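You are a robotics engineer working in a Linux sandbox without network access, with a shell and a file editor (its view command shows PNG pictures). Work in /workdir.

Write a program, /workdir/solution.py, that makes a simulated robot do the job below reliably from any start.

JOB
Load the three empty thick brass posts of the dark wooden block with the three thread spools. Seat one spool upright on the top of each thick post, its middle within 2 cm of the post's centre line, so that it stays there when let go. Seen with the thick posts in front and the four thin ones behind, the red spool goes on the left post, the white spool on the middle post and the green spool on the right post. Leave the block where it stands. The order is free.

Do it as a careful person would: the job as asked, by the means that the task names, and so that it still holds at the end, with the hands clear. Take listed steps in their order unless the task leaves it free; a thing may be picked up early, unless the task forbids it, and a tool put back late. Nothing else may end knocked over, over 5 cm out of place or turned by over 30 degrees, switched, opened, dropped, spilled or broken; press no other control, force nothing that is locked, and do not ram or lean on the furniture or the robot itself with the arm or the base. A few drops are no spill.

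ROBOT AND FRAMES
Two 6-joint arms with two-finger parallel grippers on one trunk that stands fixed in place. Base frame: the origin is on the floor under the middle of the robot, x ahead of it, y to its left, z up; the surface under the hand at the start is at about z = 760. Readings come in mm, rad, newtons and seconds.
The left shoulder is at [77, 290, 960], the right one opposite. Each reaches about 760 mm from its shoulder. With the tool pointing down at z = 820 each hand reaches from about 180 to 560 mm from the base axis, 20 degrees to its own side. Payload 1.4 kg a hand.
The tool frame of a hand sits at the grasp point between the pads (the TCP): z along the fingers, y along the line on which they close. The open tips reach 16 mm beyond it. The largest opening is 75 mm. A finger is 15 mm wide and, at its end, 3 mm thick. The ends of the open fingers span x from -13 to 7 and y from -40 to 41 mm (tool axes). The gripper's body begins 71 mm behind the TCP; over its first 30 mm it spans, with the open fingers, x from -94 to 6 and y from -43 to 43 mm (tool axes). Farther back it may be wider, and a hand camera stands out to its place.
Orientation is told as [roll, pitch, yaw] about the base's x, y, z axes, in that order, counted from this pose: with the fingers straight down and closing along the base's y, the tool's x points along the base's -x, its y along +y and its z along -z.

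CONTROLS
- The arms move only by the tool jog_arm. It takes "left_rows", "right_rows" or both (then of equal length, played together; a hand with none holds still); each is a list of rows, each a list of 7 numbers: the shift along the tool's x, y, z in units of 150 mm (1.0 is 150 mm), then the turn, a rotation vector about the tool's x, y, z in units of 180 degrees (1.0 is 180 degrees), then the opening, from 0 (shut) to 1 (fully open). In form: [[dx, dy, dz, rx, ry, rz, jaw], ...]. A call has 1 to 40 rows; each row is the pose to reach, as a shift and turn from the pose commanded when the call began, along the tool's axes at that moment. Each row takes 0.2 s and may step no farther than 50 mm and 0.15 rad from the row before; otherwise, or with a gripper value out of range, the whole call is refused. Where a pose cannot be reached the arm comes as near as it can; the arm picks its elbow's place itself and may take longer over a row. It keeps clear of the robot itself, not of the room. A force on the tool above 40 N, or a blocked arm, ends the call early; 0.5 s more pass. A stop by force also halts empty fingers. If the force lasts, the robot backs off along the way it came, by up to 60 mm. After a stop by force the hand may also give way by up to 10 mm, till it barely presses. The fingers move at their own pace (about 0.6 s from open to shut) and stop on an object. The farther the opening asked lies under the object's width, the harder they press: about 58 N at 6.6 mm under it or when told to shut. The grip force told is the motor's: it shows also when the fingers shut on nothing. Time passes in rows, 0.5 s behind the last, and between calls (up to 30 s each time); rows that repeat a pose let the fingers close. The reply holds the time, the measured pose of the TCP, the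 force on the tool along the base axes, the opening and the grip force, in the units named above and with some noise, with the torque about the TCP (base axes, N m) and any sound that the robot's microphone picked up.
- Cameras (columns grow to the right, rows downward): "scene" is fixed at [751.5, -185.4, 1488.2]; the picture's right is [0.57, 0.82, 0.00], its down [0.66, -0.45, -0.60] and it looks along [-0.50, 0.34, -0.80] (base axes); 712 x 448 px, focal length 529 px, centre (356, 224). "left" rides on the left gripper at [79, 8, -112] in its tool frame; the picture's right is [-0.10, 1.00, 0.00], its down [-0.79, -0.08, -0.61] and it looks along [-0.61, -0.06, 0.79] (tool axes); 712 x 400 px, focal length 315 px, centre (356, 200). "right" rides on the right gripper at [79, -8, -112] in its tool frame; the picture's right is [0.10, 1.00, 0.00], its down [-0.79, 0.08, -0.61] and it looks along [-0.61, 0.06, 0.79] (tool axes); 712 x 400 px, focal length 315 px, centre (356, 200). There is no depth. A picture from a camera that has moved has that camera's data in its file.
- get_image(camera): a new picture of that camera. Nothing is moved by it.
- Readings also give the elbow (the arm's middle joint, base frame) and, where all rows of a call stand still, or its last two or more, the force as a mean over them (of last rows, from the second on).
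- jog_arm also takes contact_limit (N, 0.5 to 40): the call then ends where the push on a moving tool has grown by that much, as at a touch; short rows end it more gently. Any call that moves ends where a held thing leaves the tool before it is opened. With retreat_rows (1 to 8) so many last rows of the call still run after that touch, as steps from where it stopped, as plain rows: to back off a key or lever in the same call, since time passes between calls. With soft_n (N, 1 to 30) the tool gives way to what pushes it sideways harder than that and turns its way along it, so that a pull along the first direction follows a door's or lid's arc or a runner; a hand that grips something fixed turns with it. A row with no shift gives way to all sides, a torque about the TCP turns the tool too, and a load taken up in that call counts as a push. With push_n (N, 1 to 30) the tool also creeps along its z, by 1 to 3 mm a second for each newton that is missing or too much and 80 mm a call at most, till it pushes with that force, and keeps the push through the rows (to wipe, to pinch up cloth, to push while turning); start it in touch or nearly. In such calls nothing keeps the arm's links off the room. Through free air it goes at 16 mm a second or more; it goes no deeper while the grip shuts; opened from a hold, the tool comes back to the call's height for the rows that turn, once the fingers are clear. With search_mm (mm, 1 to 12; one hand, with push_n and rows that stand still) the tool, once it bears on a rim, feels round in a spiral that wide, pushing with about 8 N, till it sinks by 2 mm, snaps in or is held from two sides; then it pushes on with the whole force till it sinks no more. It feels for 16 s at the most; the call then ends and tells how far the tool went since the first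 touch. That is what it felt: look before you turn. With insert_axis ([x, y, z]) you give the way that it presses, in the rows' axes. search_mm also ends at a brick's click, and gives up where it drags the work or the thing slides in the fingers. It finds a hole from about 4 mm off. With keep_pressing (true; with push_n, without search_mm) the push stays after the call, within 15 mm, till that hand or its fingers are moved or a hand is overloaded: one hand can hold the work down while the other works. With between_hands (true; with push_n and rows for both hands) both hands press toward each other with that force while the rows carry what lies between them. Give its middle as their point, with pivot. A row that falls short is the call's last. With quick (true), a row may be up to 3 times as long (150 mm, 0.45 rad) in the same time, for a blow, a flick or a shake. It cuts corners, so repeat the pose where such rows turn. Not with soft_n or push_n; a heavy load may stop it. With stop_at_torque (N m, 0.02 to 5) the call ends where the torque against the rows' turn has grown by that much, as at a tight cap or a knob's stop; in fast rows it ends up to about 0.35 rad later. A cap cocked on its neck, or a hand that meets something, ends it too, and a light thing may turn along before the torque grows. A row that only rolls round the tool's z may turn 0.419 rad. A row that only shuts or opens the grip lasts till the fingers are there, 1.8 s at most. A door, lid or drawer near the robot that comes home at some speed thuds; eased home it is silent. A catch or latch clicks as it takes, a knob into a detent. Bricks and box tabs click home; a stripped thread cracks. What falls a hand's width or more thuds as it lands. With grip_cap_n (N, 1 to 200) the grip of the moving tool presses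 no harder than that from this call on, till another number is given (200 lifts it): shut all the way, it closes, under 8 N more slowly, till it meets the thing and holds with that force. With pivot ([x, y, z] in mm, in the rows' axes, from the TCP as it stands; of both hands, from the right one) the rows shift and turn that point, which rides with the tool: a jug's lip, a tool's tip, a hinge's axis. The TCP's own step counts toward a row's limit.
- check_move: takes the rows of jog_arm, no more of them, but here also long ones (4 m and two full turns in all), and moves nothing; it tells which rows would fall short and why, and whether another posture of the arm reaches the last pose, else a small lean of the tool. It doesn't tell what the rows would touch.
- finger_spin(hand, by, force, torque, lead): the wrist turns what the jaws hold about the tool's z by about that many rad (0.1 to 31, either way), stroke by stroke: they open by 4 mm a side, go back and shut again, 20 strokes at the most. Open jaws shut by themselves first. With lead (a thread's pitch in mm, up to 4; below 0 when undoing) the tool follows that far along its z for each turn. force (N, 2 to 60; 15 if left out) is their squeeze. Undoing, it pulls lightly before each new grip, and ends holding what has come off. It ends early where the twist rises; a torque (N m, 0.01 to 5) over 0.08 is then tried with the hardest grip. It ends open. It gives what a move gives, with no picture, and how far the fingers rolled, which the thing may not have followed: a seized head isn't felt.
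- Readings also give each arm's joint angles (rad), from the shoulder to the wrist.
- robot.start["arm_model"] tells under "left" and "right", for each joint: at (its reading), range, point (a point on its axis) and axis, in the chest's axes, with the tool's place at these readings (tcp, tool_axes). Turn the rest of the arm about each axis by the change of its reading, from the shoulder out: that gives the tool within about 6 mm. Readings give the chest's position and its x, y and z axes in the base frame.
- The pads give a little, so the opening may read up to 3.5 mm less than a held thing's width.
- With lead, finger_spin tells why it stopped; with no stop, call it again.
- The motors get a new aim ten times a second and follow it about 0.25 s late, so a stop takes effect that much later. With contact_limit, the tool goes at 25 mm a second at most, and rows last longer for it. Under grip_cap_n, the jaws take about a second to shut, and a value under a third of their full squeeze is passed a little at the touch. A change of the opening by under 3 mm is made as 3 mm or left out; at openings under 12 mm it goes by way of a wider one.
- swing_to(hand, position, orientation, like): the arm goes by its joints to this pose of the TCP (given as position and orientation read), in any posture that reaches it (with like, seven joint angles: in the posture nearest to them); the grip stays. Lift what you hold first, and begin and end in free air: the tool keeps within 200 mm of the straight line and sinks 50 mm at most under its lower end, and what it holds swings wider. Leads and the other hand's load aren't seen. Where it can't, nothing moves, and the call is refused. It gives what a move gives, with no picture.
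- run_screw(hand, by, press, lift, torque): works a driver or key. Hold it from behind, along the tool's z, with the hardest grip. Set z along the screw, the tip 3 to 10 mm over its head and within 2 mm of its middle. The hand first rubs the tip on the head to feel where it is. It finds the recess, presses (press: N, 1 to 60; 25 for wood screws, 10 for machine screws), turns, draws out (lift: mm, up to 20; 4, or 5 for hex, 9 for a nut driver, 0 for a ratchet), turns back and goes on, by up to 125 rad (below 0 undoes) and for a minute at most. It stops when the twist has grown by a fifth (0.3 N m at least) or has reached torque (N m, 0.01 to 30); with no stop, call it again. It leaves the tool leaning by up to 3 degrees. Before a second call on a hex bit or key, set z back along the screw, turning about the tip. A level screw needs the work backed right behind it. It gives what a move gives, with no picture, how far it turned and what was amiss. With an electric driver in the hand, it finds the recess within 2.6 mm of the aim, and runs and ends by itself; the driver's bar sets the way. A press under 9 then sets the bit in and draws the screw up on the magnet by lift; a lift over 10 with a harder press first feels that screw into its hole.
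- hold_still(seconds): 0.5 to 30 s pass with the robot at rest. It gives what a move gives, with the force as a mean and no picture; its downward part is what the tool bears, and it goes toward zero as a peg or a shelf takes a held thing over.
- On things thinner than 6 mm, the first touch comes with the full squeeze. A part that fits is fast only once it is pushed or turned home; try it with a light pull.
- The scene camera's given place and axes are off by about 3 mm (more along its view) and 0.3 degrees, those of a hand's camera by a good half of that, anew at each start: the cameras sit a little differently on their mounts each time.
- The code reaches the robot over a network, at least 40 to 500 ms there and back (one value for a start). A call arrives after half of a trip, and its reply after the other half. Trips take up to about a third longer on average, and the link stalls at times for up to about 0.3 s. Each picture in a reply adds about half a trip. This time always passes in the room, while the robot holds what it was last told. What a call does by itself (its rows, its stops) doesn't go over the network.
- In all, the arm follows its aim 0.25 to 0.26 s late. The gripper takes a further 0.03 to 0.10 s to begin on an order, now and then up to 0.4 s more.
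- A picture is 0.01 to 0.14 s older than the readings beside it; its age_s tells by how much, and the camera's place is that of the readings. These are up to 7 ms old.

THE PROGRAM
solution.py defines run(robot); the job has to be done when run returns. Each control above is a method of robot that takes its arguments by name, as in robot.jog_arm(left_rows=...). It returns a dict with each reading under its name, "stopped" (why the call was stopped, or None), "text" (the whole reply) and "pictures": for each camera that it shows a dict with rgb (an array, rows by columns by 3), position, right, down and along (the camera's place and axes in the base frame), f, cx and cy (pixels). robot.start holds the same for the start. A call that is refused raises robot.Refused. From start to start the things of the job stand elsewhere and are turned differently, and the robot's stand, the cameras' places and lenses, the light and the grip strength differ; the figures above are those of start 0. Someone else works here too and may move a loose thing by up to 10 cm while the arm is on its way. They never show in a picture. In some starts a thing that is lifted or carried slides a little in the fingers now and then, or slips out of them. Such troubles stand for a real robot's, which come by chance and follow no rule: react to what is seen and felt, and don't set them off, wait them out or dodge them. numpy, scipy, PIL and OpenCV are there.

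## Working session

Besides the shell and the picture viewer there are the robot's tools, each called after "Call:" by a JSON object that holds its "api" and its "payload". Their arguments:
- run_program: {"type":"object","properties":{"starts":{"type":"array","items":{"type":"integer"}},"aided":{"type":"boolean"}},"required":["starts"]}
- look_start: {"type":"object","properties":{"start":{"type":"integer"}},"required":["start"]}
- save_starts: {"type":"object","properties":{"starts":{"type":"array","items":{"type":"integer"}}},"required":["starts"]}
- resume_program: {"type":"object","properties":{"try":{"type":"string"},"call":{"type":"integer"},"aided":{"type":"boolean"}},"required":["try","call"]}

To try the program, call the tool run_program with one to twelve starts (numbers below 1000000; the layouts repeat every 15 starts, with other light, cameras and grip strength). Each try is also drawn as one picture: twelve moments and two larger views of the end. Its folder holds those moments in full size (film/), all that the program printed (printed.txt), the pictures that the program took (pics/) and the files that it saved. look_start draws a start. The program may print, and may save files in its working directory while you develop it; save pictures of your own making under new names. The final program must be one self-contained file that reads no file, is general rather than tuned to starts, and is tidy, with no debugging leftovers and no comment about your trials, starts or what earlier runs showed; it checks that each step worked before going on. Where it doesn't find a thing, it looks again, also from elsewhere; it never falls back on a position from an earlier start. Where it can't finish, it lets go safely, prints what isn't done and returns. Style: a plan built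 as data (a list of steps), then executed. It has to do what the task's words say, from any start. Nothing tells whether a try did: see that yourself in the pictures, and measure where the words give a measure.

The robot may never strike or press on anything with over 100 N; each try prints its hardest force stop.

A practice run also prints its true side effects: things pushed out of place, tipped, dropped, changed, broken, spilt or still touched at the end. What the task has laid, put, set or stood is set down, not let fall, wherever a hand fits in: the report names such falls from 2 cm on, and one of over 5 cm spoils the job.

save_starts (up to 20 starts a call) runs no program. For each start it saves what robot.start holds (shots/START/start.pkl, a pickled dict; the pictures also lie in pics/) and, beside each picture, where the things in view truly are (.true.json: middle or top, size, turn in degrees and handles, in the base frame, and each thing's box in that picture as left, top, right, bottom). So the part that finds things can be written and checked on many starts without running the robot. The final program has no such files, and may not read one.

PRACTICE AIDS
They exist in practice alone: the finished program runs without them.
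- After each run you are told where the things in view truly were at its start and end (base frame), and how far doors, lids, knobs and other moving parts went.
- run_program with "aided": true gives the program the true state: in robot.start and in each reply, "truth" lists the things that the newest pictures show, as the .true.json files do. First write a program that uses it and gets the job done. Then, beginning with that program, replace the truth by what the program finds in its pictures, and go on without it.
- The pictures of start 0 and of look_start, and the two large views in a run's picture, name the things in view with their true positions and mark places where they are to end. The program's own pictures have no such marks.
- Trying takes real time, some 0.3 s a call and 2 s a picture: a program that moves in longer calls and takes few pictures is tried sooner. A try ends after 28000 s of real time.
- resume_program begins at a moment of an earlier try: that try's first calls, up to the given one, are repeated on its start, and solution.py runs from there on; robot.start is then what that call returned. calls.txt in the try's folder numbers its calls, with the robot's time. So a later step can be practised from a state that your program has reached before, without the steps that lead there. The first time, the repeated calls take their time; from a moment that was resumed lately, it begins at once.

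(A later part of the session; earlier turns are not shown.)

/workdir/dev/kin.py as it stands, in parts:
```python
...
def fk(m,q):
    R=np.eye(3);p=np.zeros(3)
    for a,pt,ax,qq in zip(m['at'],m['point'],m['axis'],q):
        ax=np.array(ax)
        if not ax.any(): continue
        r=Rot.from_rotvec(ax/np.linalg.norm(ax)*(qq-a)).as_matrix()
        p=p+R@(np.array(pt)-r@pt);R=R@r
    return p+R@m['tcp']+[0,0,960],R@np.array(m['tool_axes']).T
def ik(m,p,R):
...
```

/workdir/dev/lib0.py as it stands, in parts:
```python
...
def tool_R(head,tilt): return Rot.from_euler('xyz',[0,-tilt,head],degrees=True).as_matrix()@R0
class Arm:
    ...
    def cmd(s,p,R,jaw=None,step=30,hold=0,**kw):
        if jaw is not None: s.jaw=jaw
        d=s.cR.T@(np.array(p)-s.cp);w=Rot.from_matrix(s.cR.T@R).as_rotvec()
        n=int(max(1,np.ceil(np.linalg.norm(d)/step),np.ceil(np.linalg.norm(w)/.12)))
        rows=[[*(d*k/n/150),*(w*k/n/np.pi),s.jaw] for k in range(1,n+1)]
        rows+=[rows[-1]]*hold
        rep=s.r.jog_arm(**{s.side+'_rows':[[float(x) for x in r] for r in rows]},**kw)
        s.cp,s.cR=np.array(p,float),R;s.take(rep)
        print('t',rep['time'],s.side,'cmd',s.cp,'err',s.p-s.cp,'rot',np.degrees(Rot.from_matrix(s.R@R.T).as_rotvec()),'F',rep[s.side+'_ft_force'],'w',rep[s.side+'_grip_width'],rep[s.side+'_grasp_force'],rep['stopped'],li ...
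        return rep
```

```bash
cd /workdir; cat > dev/mont.py <<'E'
import sys
from PIL import Image
# mont.py out cols scale files...   (file may end in :x0,y0,x1,y1)
out,cols,sc=sys.argv[1],int(sys.argv[2]),float(sys.argv[3]);ims=[]
for f in sys.argv[4:]:
    box=None
    if ':' in f: f,b=f.split(':');box=tuple(int(x) for x in b.split(','))
    i=Image.open(f).convert('RGB')
    if box: i=i.crop(box)
    ims.append(i.resize((int(i.width*sc),int(i.height*sc)),Image.BICUBIC))
w=max(i.width for i in ims);h=max(i.height for i in ims)
m=Image.new('RGB',(w*cols,h*((len(ims)+cols-1)//cols)))
for k,i in enumerate(ims): m.paste(i,(w*(k%cols),h*(k//cols)))
m.save(out)
E
P=runs/002_start0/pics; python3 dev/mont.py /tmp/a.png 2 1 $P/004_left.png $P/007_left.png $P/009_left.png $P/012_left.png $P/005_scene.png $P/013_scene.png
```

```text
(no output)
```

View /tmp/a.png

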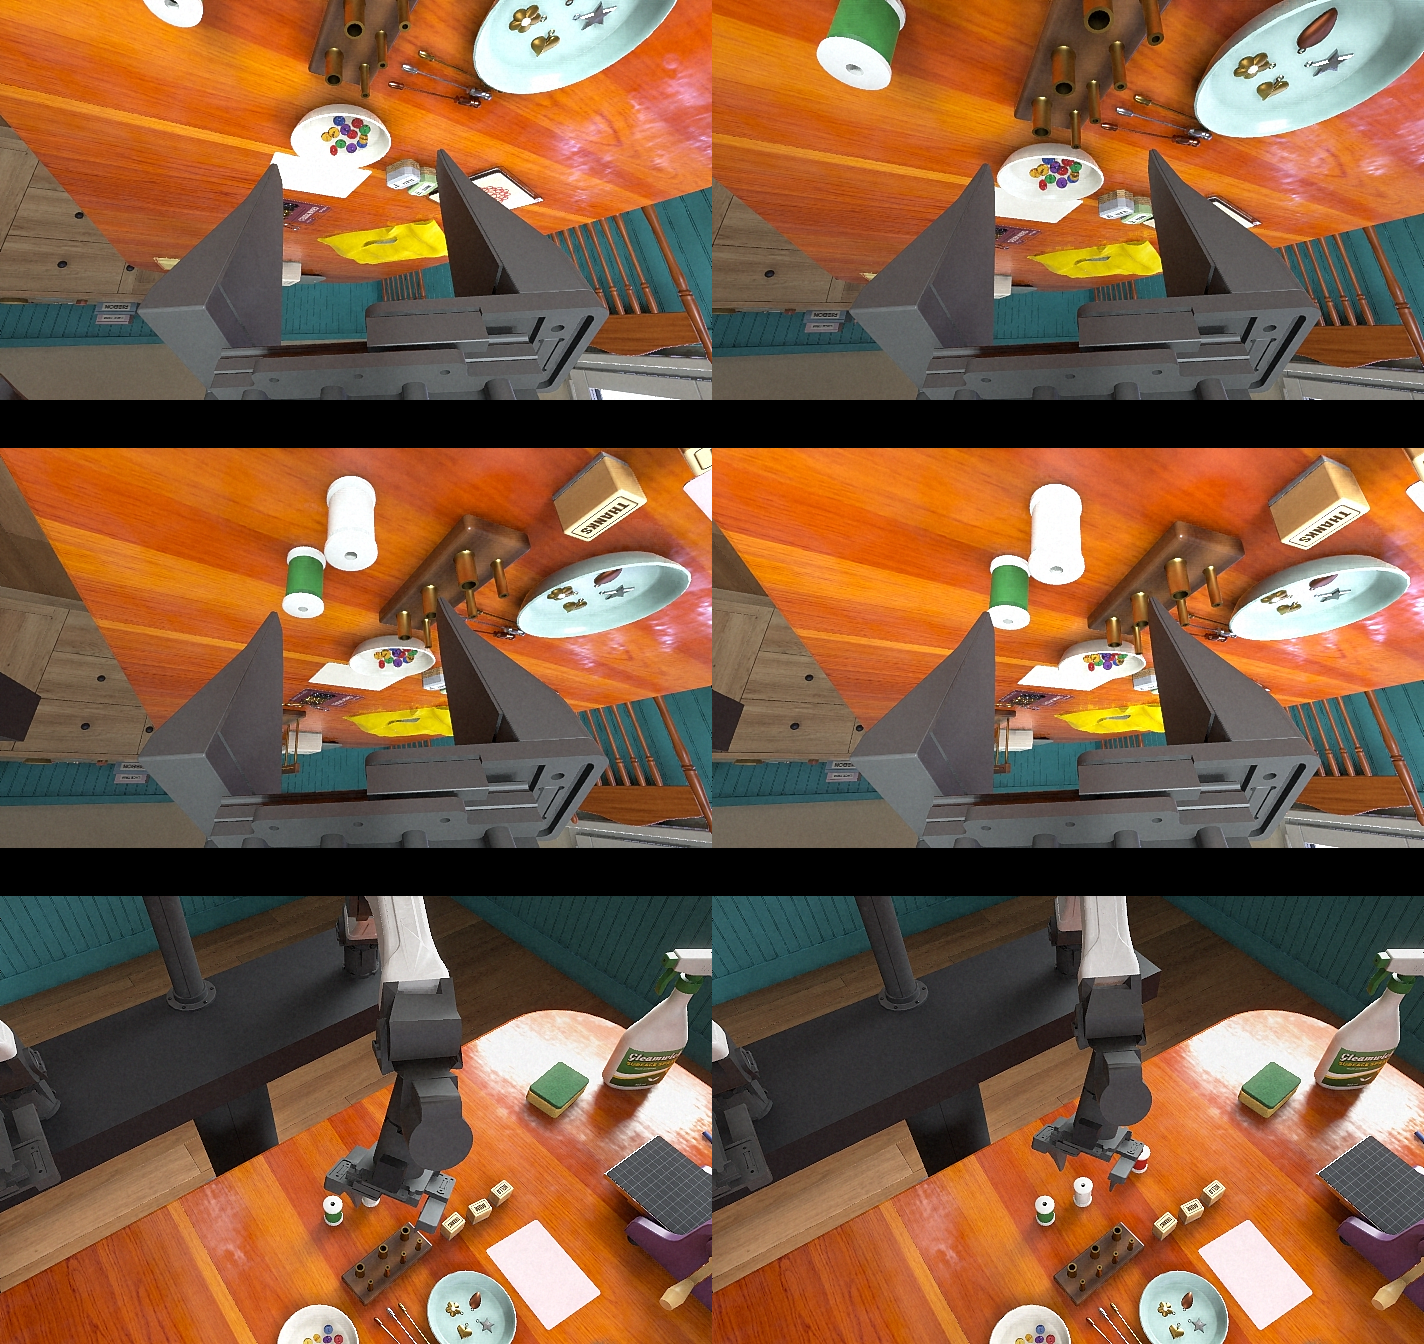

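```bash
cd /workdir; cat >> dev/lib0.py <<'E'
LOG=[]
def note(a,tag=''):
    LOG.append(dict(tag=tag,side=a.side,cp=a.cp.copy(),cR=a.cR.copy(),p=a.p.copy(),R=a.R.copy(),q=a.rep[a.side+'_joint angles'],F=a.rep[a.side+'_ft_force'],t=a.rep['time']))
    pickle.dump(LOG,open('log.pkl','wb'))
def snap(a,tag='pic'):
    r=a.r.get_image(camera=a.side); note(a,tag); LOG[-1]['pic']=r['pictures'][a.side]; LOG[-1]['truth']=r.get('truth')
    pickle.dump(LOG,open('log.pkl','wb'))
E
sed -i "s/^        print('t',rep/        note(s)\n        if s.__dict__.get('v'): print('t',rep/" dev/lib0.py
cat dev/lib0.py > solution.py; cat >> solution.py <<'E'
def run(robot):
    T=robot.start['truth']
    sp=sorted([t['centre'] for t in T if t['name']=='thread spool'],key=lambda c:-c[1])
    blk=[t for t in T if 'stand' in t['name']][0]
    pickle.dump(robot.start['arm_model'],open('model.pkl','wb'))
    L=Arm(robot,'left');Rr=Arm(robot,'right')
    b=np.array(blk['centre'],float)
    rng=np.random.default_rng(0)
    for A,O,sg in ((L,Rr,1),(Rr,L,-1)):
        O.cmd([280,-330*sg,1000],tool_R(0,0))
        A.cmd([b[0]-60,b[1]+20*sg,920],tool_R(-30*sg,30))
        for h,t,off in ((0,30,(10,0,855)),(-30,30,(10,-10,855)),(-60,30,(0,-20,850)),(-85,30,(-11,0,845)),(-85,30,(-11,42,845)),(-30,10,(40,-30,850))):
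            A.cmd([b[0]+off[0],b[1]+off[1]*sg,off[2]],tool_R(h*sg,t),hold=1);snap(A,'view')
        R=tool_R(-80*sg,30)
        c=np.array([b[0]-11,b[1]+20*sg,850])
        A.cmd(c,R)
        for k in range(50):
            A.cmd(c+rng.normal(size=3)*[4,4,6],Rot.from_rotvec(rng.normal(size=3)*.015).as_matrix()@R)
            if k%5==0: snap(A,'small')
        c=np.array(sp[1],float)
        for h,t in ((-60,30),(-10,30)):
            A.cmd([c[0],c[1],880],tool_R(h*sg,t))
            A.cmd([c[0],c[1],840],tool_R(h*sg,t));snap(A,'spool')
        A.cmd([c[0],c[1],940],tool_R(0,0))
E
```

```text
(no output)
```

Call:
{"api": "run_program", "payload": {"starts": [3], "aided": true}}

```text
start 3: the program ran to its end; ended at 145 s after 164 calls; force stops 0; side effects: none; picture: runs/003_start3/film.png
truly, at the start (base frame, mm): thread spool middle [359.0, 121.0, 781.0], turned -54.0 degrees; stick pin stand middle [452.0, -38.0, 780.0], turned -90.0 degrees; thread spool middle [363.0, 63.0, 781.0], turned 35.0 degrees; thread spool middle [358.0, -69.0, 781.0], turned -37.0 degrees; glass bead middle [462.0, -183.0, 768.0], turned -90.0 degrees; glass bead middle [464.0, -170.0, 770.0], turned 11.0 degrees; glass bead middle [463.0, -152.0, 768.0], turned -90.0 degrees; glass bead middle [473.0, -160.0, 770.0], turned 69.0 degrees; glass bead middle [477.0, -202.0, 770.0], turned -55.0 degrees; bead dish middle [475.0, -175.0, 770.0], turned -90.0 degrees; glass bead middle [481.0, -189.0, 768.0], turned -90.0 degrees; glass bead middle [484.0, -167.0, 768.0], turned -90.0 degrees; glass bead middle [481.0, -148.0, 768.0], turned -90.0 degrees; glass bead middle [494.0, -189.0, 770.0], turned 38.0 degrees; glass bead middle [492.0, -154.0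, 768.0], turned -90.0 degrees; glass bead middle [497.0, -166.0, 770.0], turned -82.0 degrees
truly, at the end (base frame, mm): thread spool middle [359.0, 121.0, 781.0], turned -54.0 degrees; stick pin stand middle [452.0, -38.0, 780.0], turned -90.0 degrees; thread spool middle [363.0, 63.0, 781.0], turned 35.0 degrees; thread spool middle [358.0, -69.0, 781.0], turned -37.0 degrees; spray bottle middle [400.0, 540.0, 895.0], turned 60.0 degrees; sponge middle [350.0, 400.0, 776.0]; rubber stamp middle [445.0, 75.0, 774.0], turned -84.0 degrees; rubber stamp middle [449.0, 123.0, 774.0], turned -98.0 degrees; rubber stamp middle [445.0, 171.0, 774.0], turned -87.0 degrees; pin clutch middle [493.0, -54.0, 763.0], turned -90.0 degrees; pin clutch middle [489.0, -71.0, 763.0], turned -87.0 degrees; flower charm middle [537.0, 2.0, 766.0], turned -61.0 degrees; leaf charm middle [544.0, 32.0, 765.0], turned -151.0 degrees; pin clutch middle [490.0, -92.0, 763.0], turned -81.0 degrees; charm dish middle [555.0, 12.0, 770.0], turned -90.0 degrees; heart charm middle [565.0, -6.0, 765.0], turned 29.0 degrees
truly, parts that move: tassel chain turns from 0 (shut) to 75 (open) degrees: 0 at the start, 0 to 0 on the way, 0 at the end; tassel chain turns from 0 (shut) to 75 (open) degrees: 0 at the start, 0 to 0 on the way, 0 at the end; tassel chain turns from 0 (shut) to 75 (open) degrees: 0 at the start, 0 to 0 on the way, 0 at the end; tassel chain turns from 0 (shut) to 75 (open) degrees: 0 at the start, 0 to 0 on the way, 0 at the end; tassel chain turns from 0 (shut) to 75 (open) degrees: 0 at the start, 0 to 0 on the way, 0 at the end; tassel chain turns from 0 (shut) to 75 (open) degrees: 0 at the start, 0 to 0 on the way, 0 at the end; tassel chain turns from 0 (shut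) to 75 (open) degrees: 0 at the start, 0 to 0 on the way, 0 at the end; tassel chain turns from 0 (shut) to 75 (open) degrees: 0 at the start, 0 to 0 on the way, 0 at the end
```

```bash
cd /workdir; ls runs/003_start3; cat > dev/a1.py <<'E'
import pickle,numpy as np
from PIL import Image
L=pickle.load(open('runs/003_start3/log.pkl','rb'))
V=[l for l in L if l['tag']=='view']
m=Image.new('RGB',(1500,1260))
for k,l in enumerate(V[:6]):
    m.paste(Image.fromarray(l['pic']['rgb'][:210,150:550][::-1,::-1]).resize((750,394),Image.BICUBIC),(750*(k%2),420*(k//2)))
m.save('/tmp/a.png')
E
python3 dev/a1.py
```

```text
calls.txt
film
film.png
log.pkl
model.pkl
pics
printed.txt
solution.py
```

View /tmp/a.png

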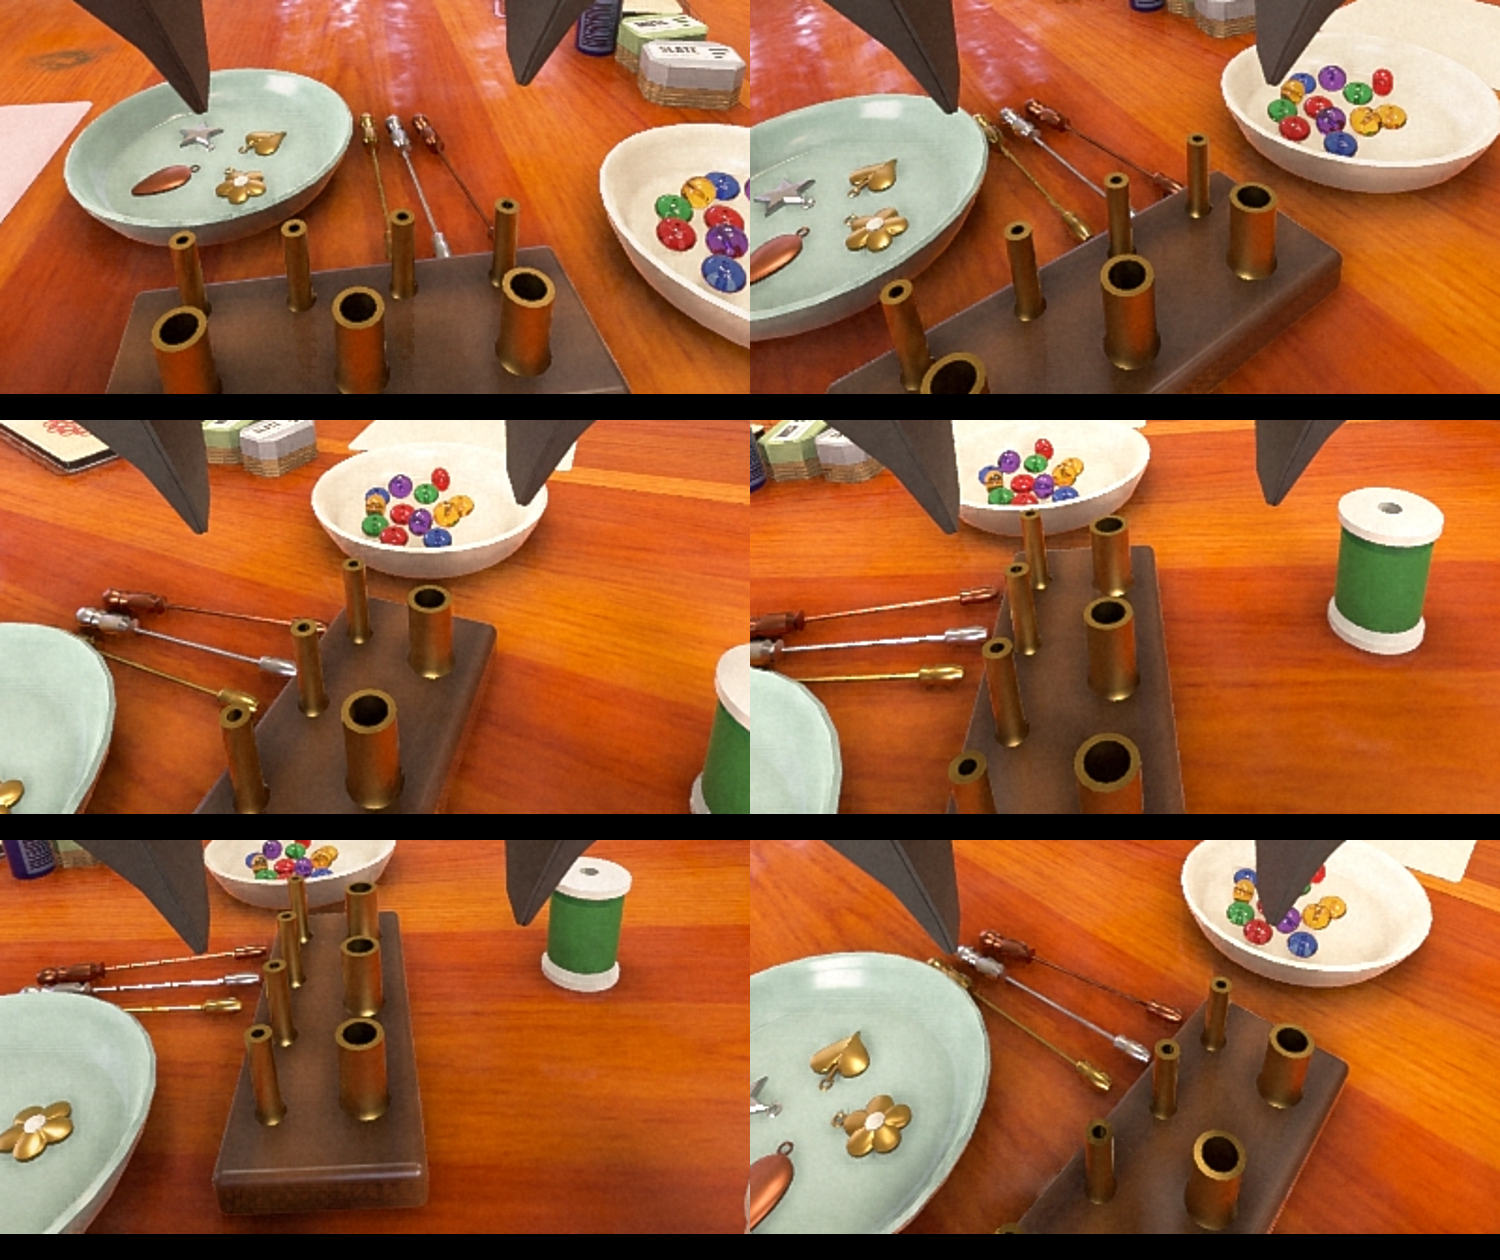

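```bash
cd /workdir; cat > dev/a2.py <<'E'
import pickle,numpy as np
from scipy.optimize import least_squares
from scipy.spatial.transform import Rotation as Rot
np.set_printoptions(precision=2,suppress=True,linewidth=170)
L=pickle.load(open('runs/003_start3/log.pkl','rb'))
V=[l for l in L if l['tag']=='view'][:6]
N=None
C=[[(179,326),(358,304),(528,287),(182,239),(294,227),(401,217),(506,205)],
[(953,376),(1127,271),(1252,196),(897,291),(1018,230),(1117,180),(1198,140)],
[N,(369,709),(429,597),N,(234,714),(303,626),(353,565)],
[(1107,761),(1107,612),(1108,526),(967,766),(997,647),(1018,569),(1031,514)],
[(360,1031),(360,945),(361,888),(258,1032),(274,965),(287,915),(296,879)],
[N,(1218,1152),(1289,1039),N,(1098,1131),(1166,1049),(1218,985)]]
def pts(g): return np.array([[-11,42,g[0]],[-11,0,g[0]],[-11,-42,g[0]]]+[[g[1],k*g[2],40] for k in (1.5,.5,-.5,-1.5)])
def f(x):
    r=[]
    for k,l in enumerate(V):
        p=l['pic'];R=Rot.from_rotvec(x[3+6*k:6+6*k]).as_matrix();t=x[6+6*k:9+6*k]
        X=(pts(x)+[452,-38,760]-l['p'])@R.T+l['p']+t-p['position']
        X=X@np.array([p['right'],p['down'],p['along']]).T
        uv=X[:,:2]/X[:,2:]*p['f']+[356,200]
        for c,u in zip(C[k],uv):
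            if c: r+=[550-(c[0]-750*(k%2))/1.875-u[0],210-(c[1]-420*(k//2))/1.876-u[1]]
    return np.array(r)
r=least_squares(f,np.r_[37,12,30,np.zeros(36)])
print(r.x[:3],np.std(r.fun))
for k in range(6): print(np.degrees(r.x[3+6*k:6+6*k]),r.x[6+6*k:9+6*k])
E
python3 dev/a2.py
cat > dev/a3.py <<'E'
import pickle,numpy as np,sys
sys.path.insert(0,'dev')
from kin import *
import matplotlib; matplotlib.use('Agg')
import matplotlib.pyplot as plt
L=pickle.load(open('runs/003_start3/log.pkl','rb'));M=pickle.load(open('runs/003_start3/model.pkl','rb'))
fig,ax=plt.subplots(2,6,figsize=(18,7))
for i,side in enumerate(('left','right')):
    S=[l for l in L if l['side']==side and l['tag']=='']
    qc=np.array([ik(M[side],l['cp'],l['cR'])[0] for l in S]);qm=np.array([ik(M[side],l['p'],l['R'])[0] for l in S]);qr=np.array([l['q'] for l in S])[:,[0,1,3,4,5,6]]
    print(side,np.abs(qm-qr).max(0),(qm-qr).mean(0))
    for j in range(6):
        ax[i,j].plot((qc[1:,j]-qm[:-1,j])*1000,(qc[1:,j]-qm[1:,j])*1000,'.');ax[i,j].set_xlim(-70,70);ax[i,j].grid()
plt.tight_layout();plt.savefig('/tmp/a.png',dpi=80)
E
python3 dev/a3.py
```

```text
[28.83 11.13 29.95] 0.24326534559453672
[ 0.34 17.66  1.17] [19.59  3.11  1.03]
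[ 0.24 19.81  0.97] [18.31  3.85  1.47]
[ 0.97 18.79  1.61] [17.09  5.72  6.23]
[ 0.58 18.5   0.77] [16.2   5.96  9.73]
[ 0.78 19.3   0.83] [16.54  7.02 10.98]
[ 1.43 18.88  1.52] [15.82  4.04 -2.81]Traceback (most recent call last):
  File "/workdir/dev/a3.py", line 4, in <module>
    import matplotlib; matplotlib.use('Agg')
    ^^^^^^^^^^^^^^^^^
ModuleNotFoundError: No module named 'matplotlib'
```

```bash
cd /workdir; cat > dev/a3.py <<'E'
import pickle,numpy as np,sys,cv2
sys.path.insert(0,'dev')
from kin import *
np.set_printoptions(precision=4,suppress=True,linewidth=170)
L=pickle.load(open('runs/003_start3/log.pkl','rb'));M=pickle.load(open('runs/003_start3/model.pkl','rb'))
im=np.full((600,1500,3),255,np.uint8)
for i,side in enumerate(('left','right')):
    S=[l for l in L if l['side']==side and l['tag']=='']
    qc=np.array([ik(M[side],l['cp'],l['cR'])[0] for l in S]);qm=np.array([ik(M[side],l['p'],l['R'])[0] for l in S]);qr=np.array([l['q'] for l in S])[:,[0,1,3,4,5,6]]
    print(side,np.abs(qm-qr).max(0),(qm-qr).mean(0))
    for j in range(6):
        ox,oy=125+250*j,150+300*i
        cv2.line(im,(ox-120,oy),(ox+120,oy),(0,0,0));cv2.line(im,(ox,oy-140),(ox,oy+140),(0,0,0))
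        for k in range(-2,3): cv2.line(im,(ox-120,oy+k*60),(ox+120,oy+k*60),(200,200,200))
        for a,b in zip((qc[1:,j]-qm[:-1,j])*1000,(qc[1:,j]-qm[1:,j])*1000):
            cv2.circle(im,(int(ox+np.clip(a*2,-120,120)),int(oy-b*6)),2,(0,0,255),-1)
cv2.imwrite('/tmp/a.png',im)
E
python3 dev/a3.py
```

```text
left [0.0019 0.0056 0.0114 0.0059 0.0023 0.0024] [-0.0002  0.      0.0004 -0.0005 -0.     -0.0001]
right [0.0012 0.0082 0.0161 0.0084 0.0019 0.002 ] [-0.0001 -0.      0.0003 -0.0002 -0.0001 -0.0004]
```

View /tmp/a.png

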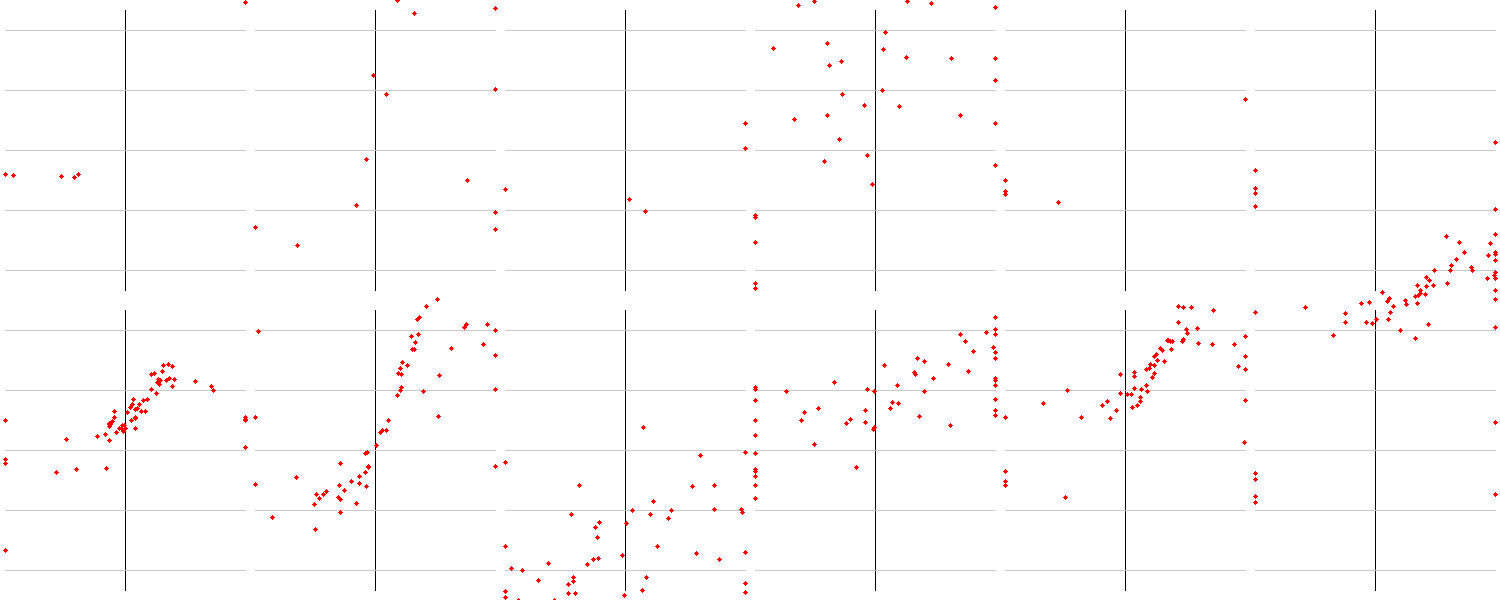

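```bash
cd /workdir; cat > dev/a4.py <<'E'
import pickle,numpy as np,sys
from scipy.spatial.transform import Rotation as Rot
np.set_printoptions(precision=1,suppress=True,linewidth=170)
L=pickle.load(open('runs/003_start3/log.pkl','rb'))
for side in('left','right'):
  S=[l for l in L if l['side']==side and l['tag']=='']
  for l in S[:14]+S[-7:]: print(side,l['t'],l['cp'],l['p']-l['cp'],np.degrees(Rot.from_matrix(l['R']@l['cR'].T).as_rotvec()),l['q'])
E
python3 dev/a4.py
```

```text
left 3.8 [392. -18. 920.] [0.7 0.8 5.7] [-0.9  0.1  0.4] [0.784, 0.428, 0.0, 1.559, 0.637, 1.693, 0.237]
left 5.7 [462. -38. 855.] [-2.3 -3.   3.1] [-0.6 -0.  -0.5] [0.763, 0.824, 0.0, 1.175, 0.738, 1.911, 0.684]
left 7.7 [462. -48. 855.] [-3.2  0.7 -7.5] [0.9 0.8 0.4] [0.735, 0.801, 0.0, 1.267, 0.581, 1.681, 0.188]
left 9.7 [452. -58. 850.] [-1.7 -0.5 -2.9] [0.2 0.  0.1] [0.716, 0.798, 0.0, 1.278, 0.569, 1.412, -0.29]
left 11.5 [441. -38. 845.] [-2.1  0.2 -7.2] [0.6 0.3 0.2] [0.665, 0.798, 0.0, 1.297, 0.681, 1.203, -0.744]
left 13.0 [441.   4. 845.] [-2.2  0.6 -6.2] [0.8 0.6 0.3] [0.592, 0.71, 0.0, 1.443, 0.656, 1.18, -0.817]
left 15.2 [492. -68. 850.] [-13.3  21.9   4.8] [ -6.2  -4.  -16.6] [0.675, 1.257, 0.0, 0.33, 1.267, 1.491, -0.122]
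left 17.7 [441. -18. 850.] [ -0.9  33.6 -15.8] [ -4.5  -2.7 -16. ] [0.538, 0.681, 0.0, 1.532, 0.611, 1.049, -1.066]
left 18.5 [441.5 -18.5 853.8] [ -0.8  34.  -16.8] [ -4.6  -2.5 -16.4] [0.538, 0.675, 0.0, 1.532, 0.611, 1.049, -1.066]
left 19.6 [446.2 -14.2 845.8] [-0.3 31.3 -9.3] [ -4.7  -3.2 -15.8] [0.522, 0.675, 0.0, 1.541, 0.586, 1.028, -1.072]
left 20.4 [431.7 -18.9 842.5] [ -0.5  39.1 -18.6] [ -4.8  -2.  -15.8] [0.532, 0.663, 0.0, 1.614, 0.546, 1.03, -1.066]
left 21.2 [442.6 -13.8 849.2] [ -1.2  32.8 -12.5] [ -5.5  -2.8 -16.5] [0.532, 0.665, 0.0, 1.552, 0.599, 1.052, -1.075]
left 22.2 [444.6 -17.6 845.5] [ 0.2 32.7 -5.8] [ -4.9  -3.8 -16.4] [0.529, 0.667, 0.0, 1.545, 0.585, 1.033, -1.073]
left 23.0 [437.  -18.8 849. ] [  2.5  35.7 -12.4] [ -5.3  -3.3 -16.5] [0.536, 0.665, 0.0, 1.553, 0.597, 1.044, -1.07]
left 62.1 [437.2 -15.8 848.3] [  2.2  34.3 -14.8] [ -5.2  -2.6 -16.4] [0.532, 0.658, 0.0, 1.581, 0.562, 1.045, -1.063]
left 63.6 [363.  63. 880.] [ 24.6  52.2 -25.8] [ -5.3  -2.9 -16.9] [0.38, 0.274, 0.0, 2.086, 0.38, 1.073, -0.862]
left 64.6 [363.  63. 840.] [ 27.9  49.9 -17.8] [ -5.7  -3.7 -16.7] [0.382, 0.349, 0.0, 2.142, 0.229, 1.075, -0.855]
left 67.1 [363.  63. 880.] [ 22.8  56.2 -28.9] [ -5.2  -2.5 -16.8] [0.476, 0.183, 0.0, 2.239, 0.124, 1.517, 0.045]
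left 68.1 [363.  63. 840.] [ 28.   50.5 -18.8] [ -5.5  -3.6 -16.8] [0.485, 0.278, 0.0, 2.279, -0.03, 1.522, 0.052]
left 70.0 [363.  63. 940.] [ 21.2  61.4 -21.3] [ -5.1  -3.6 -16.8] [0.449, 0.475, 0.0, 1.47, 1.11, 1.504, 0.157]
left 72.6 [ 280.  330. 1000.] [ 96.9  77.4 -50.4] [ -4.7  -3.4 -16.2] [-0.304, 0.367, 0.0, 1.501, 1.255, 1.471, -0.585]
right 1.8 [ 280. -330. 1000.] [ 2.6  0.2 -0.5] [-0.  -0.2 -0.2] [-0.112, -0.016, 0.0, 1.763, 1.391, 1.569, -0.11]
right 75.5 [392. -58. 920.] [-2.9 -1.7  0.4] [ 0.1  0.3 -0.3] [0.642, 0.241, 0.0, 1.834, 0.55, 1.628, 0.11]
right 77.3 [462. -38. 855.] [-2.5  1.5  2.8] [ 0.5 -0.2  0.6] [0.637, 0.609, 0.0, 1.55, 0.538, 1.862, 0.562]
right 79.4 [462. -28. 855.] [-3.3 -0.7 -5.1] [-0.6  0.8 -0.4] [0.606, 0.607, 0.0, 1.59, 0.44, 1.616, 0.077]
right 81.4 [452. -18. 850.] [-0.4  0.7  3.2] [ 0.1 -0.5 -0.2] [0.585, 0.613, 0.0, 1.571, 0.473, 1.349, -0.405]
right 83.3 [441. -38. 845.] [-0.6 -0.1  1.5] [ 0.  -0.4 -0.2] [0.524, 0.625, 0.0, 1.557, 0.632, 1.154, -0.887]
right 84.8 [441. -80. 845.] [ 0.1 -0.1 -4.8] [-0.5  0.2 -0.4] [0.436, 0.585, 0.0, 1.642, 0.637, 1.131, -0.977]
right 87.7 [492.  -8. 850.] [-0.4 -2.   5.1] [ 1.1 -0.8  1.3] [0.588, 1.243, 0.0, 0.351, 1.351, 1.569, 0.044]
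right 90.2 [441. -58. 850.] [-1.8 -3.1 -6.6] [-0.2  0.1  1. ] [0.482, 0.583, 0.0, 1.641, 0.59, 1.159, -0.862]
right 91.1 [445.8 -55.5 853.4] [ 0.8 -3.2  3.9] [ 1.  -1.1  1. ] [0.496, 0.59, 0.0, 1.562, 0.663, 1.203, -0.862]
right 92.2 [440.4 -60.5 850.3] [-4.5 -2.9 -8.8] [-0.3  0.4  1.4] [0.48, 0.572, 0.0, 1.665, 0.576, 1.155, -0.864]
right 93.0 [445.9 -62.4 856.2] [-3.9 -4.  -9.3] [-0.1  0.5  1.1] [0.468, 0.574, 0.0, 1.641, 0.597, 1.155, -0.873]
right 93.9 [437.3 -55.3 852.1] [-0.  -3.4 -4.9] [0.4 0.2 1.3] [0.492, 0.565, 0.0, 1.653, 0.583, 1.166, -0.864]
right 94.8 [444.8 -58.5 852.5] [-3.  -2.1 -0.1] [ 0.6 -0.7  1.4] [0.48, 0.567, 0.0, 1.63, 0.604, 1.157, -0.866]
right 135.6 [436.9 -55.4 840.9] [-1.3 -3.3 -3.4] [ 0.4 -0.   1.4] [0.492, 0.581, 0.0, 1.67, 0.552, 1.166, -0.84]
right 136.4 [443.6 -58.1 843.8] [-2.9 -2.8 -3.1] [0.5 0.4 1. ] [0.487, 0.581, 0.0, 1.653, 0.567, 1.178, -0.862]
right 138.1 [363.  63. 880.] [-5.2 -7.  -6. ] [-0.1  0.3  1.2] [0.852, 0.504, 0.0, 1.656, 0.471, 1.461, -0.185]
right 139.2 [363.  63. 840.] [-2.3 -3.6  5.4] [ 1.1 -0.6  1.1] [0.852, 0.546, 0.0, 1.724, 0.335, 1.461, -0.185]
right 141.7 [363.  63. 880.] [-3.1 -4.7  2.8] [ 1.1 -0.3  1.4] [0.935, 0.546, 0.0, 1.543, 0.63, 1.906, 0.668]
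right 142.7 [363.  63. 840.] [-2.6 -2.9  5.2] [ 1.1 -0.3  1.2] [0.939, 0.602, 0.0, 1.613, 0.506, 1.909, 0.674]
right 144.7 [363.  63. 940.] [-5.5 -5.4 -7.9] [ 1.2 -3.9  2.8] [0.824, 0.969, 0.0, 0.581, 1.531, 1.604, 0.773]
```

```bash
cd /workdir; cat dev/lib0.py > solution.py; sed -n '/^def fk/,/^if __name/p' dev/kin.py | head -n -1 >> solution.py; cat >> solution.py <<'E'
from scipy.optimize import least_squares
def run(robot):
    T=robot.start['truth']
    blk=[t for t in T if 'stand' in t['name']][0]
    M=robot.start['arm_model']
    pickle.dump(M,open('model.pkl','wb'))
    L=Arm(robot,'left');Rr=Arm(robot,'right')
    b=np.array(blk['centre'],float)
    rng=np.random.default_rng(0)
    for A,O,sg in ((L,Rr,1),(Rr,L,-1)):
        O.cmd([280,-330*sg,1000],tool_R(0,0))
        A.cmd([b[0]-60,b[1]+20*sg,920],tool_R(-30*sg,32))
        R=tool_R(-80*sg,32)
        c=np.array([b[0]-11,b[1]+42*sg,860])
        A.cmd(c,R)
        q0=ik(M[A.side],c,R)[0]
        def go(dq,tag):
            q=np.zeros(7);q[[0,1,3,4,5,6]]=q0+dq
            A.cmd(*fk(M[A.side],q));LOG[-1]['tag']=tag;LOG[-1]['qc']=q0+dq
        amp=np.array([.015,.025,.025,.02,.02,.02])
        ph=np.array([1,1,1,1,1,1.])
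        for s in np.r_[np.arange(0,1,.1),np.arange(1,-1,-.1),np.arange(-1,.5,.1)]:
            go(amp*ph*s,'stair')
        snap(A,'small')
        for k in range(40):
            go(amp*rng.uniform(-1,1,6),'rand')
            if k%4==0: snap(A,'small')
        A.cmd([b[0]-100,b[1]+100*sg,940],tool_R(-30*sg,30))
E
```

```text
(no output)
```

Call:
{"api": "run_program", "payload": {"starts": [11], "aided": true}}

```text
start 11: the program ran to its end; ended at 180 s after 200 calls; force stops 0; side effects: none; picture: runs/004_start11/film.png
truly, at the start (base frame, mm): thread spool middle [480.0, 26.0, 781.0], turned -89.0 degrees; stick pin stand middle [552.0, 12.0, 780.0], turned -90.0 degrees; thread spool middle [459.0, -50.0, 781.0], turned -147.0 degrees; thread spool middle [467.0, -122.0, 781.0], turned -108.0 degrees; rubber stamp middle [545.0, 125.0, 774.0], turned -84.0 degrees; glass bead middle [562.0, -133.0, 768.0], turned -90.0 degrees; rubber stamp middle [549.0, 173.0, 774.0], turned -98.0 degrees; glass bead middle [564.0, -120.0, 770.0], turned 11.0 degrees; glass bead middle [577.0, -152.0, 770.0], turned -55.0 degrees; glass bead middle [563.0, -102.0, 768.0], turned -90.0 degrees; glass bead middle [573.0, -110.0, 770.0], turned 69.0 degrees; bead dish middle [575.0, -125.0, 770.0], turned -90.0 degrees; glass bead middle [581.0, -139.0, 768.0], turned -90.0 degrees; rubber stamp middle [545.0, 221.0, 774.0], turned -87.0 degrees; glass bead middle [584.0, -117.0, 768.0], turned -90.0 degrees; glass bead middle [594.0, -139.0, 770.0], turned 38.0 degrees
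truly, at the end (base frame, mm): thread spool middle [480.0, 26.0, 781.0], turned -89.0 degrees; stick pin stand middle [552.0, 12.0, 780.0], turned -90.0 degrees; thread spool middle [459.0, -50.0, 781.0], turned -147.0 degrees; thread spool middle [467.0, -122.0, 781.0], turned -108.0 degrees; glass bead middle [563.0, -102.0, 768.0], turned -90.0 degrees; glass bead middle [564.0, -120.0, 770.0], turned 11.0 degrees; glass bead middle [562.0, -133.0, 768.0], turned -90.0 degrees; glass bead middle [573.0, -110.0, 770.0], turned 69.0 degrees; glass bead middle [581.0, -98.0, 768.0], turned -90.0 degrees; bead dish middle [575.0, -125.0, 770.0], turned -90.0 degrees; glass bead middle [584.0, -117.0, 768.0], turned -90.0 degrees; glass bead middle [581.0, -139.0, 768.0], turned -90.0 degrees; glass bead middle [577.0, -152.0, 770.0], turned -55.0 degrees; glass bead middle [592.0, -104.0, 768.0], turned -90.0 degrees; glass bead middle [597.0, -116.0, 770.0], turned -82.0 degrees; glass bead middle [594.0, -139.0, 770.0], turned 38.0 degrees
truly, parts that move: tassel chain turns from 0 (shut) to 75 (open) degrees: 0 at the start, 0 to 0 on the way, 0 at the end; tassel chain turns from 0 (shut) to 75 (open) degrees: 0 at the start, 0 to 0 on the way, 0 at the end; tassel chain turns from 0 (shut) to 75 (open) degrees: 0 at the start, 0 to 0 on the way, 0 at the end; tassel chain turns from 0 (shut) to 75 (open) degrees: 0 at the start, 0 to 0 on the way, 0 at the end; clasp swivel turns from 0 (shut) to 360 (open) degrees: 0 at the start, 0 to 0 on the way, 0 at the end; tassel chain turns from 0 (shut) to 75 (open) degrees: 0 at the start, 0 to 0 on the way, 0 at the end; tassel chain turns from 0 (shut) to 75 (open) degrees: 0 at the start, 0 to 0 on the way,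 0 at the end; tassel chain turns from 0 (shut) to 75 (open) degrees: 0 at the start, 0 to 0 on the way, 0 at the end
```

```bash
cd /workdir; cat > dev/a3.py <<'E'
import pickle,numpy as np,sys,cv2,glob
sys.path.insert(0,'dev')
from kin import *
np.set_printoptions(precision=4,suppress=True,linewidth=170)
d=sorted(glob.glob('runs/*start11'))[-1]
L=pickle.load(open(d+'/log.pkl','rb'));M=pickle.load(open(d+'/model.pkl','rb'))
im=np.full((900,1500,3),255,np.uint8)
for i,side in enumerate(('left','right')):
    S=[l for l in L if l['side']==side and 'qc' in l]
    qc=np.array([l['qc'] for l in S]);qm=np.array([l['q'] for l in S])[:,[0,1,3,4,5,6]]
    for j in range(6):
        ox,oy=125+250*j,150+300*i
        cv2.line(im,(ox-120,oy),(ox+120,oy),(0,0,0));cv2.line(im,(ox,oy-140),(ox,oy+140),(0,0,0))
        for k in (-2,-1,1,2): cv2.line(im,(ox-120,oy+k*60),(ox+120,oy+k*60),(200,200,200))
        for l,a,b in zip(S[1:],(qc[1:,j]-qm[:-1,j])*1000,(qc[1:,j]-qm[1:,j])*1000):
            cv2.circle(im,(int(ox+np.clip(a*3,-120,120)),int(oy-b*6)),2,(0,0,255) if l['tag']=='rand' else (255,0,0),-1)
        n=sum(l['tag']=='stair' for l in S)
        P=np.c_[ox+(qc[:n,j]-qc[0,j])*4000,750-(qm[:n,j]-qc[0,j])*4000].astype(np.int32)
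        cv2.polylines(im,[P],False,(255*i,100,255*(1-i)))
cv2.imwrite('/tmp/a.png',im)
E
python3 dev/a3.py
```

```text
(no output)
```

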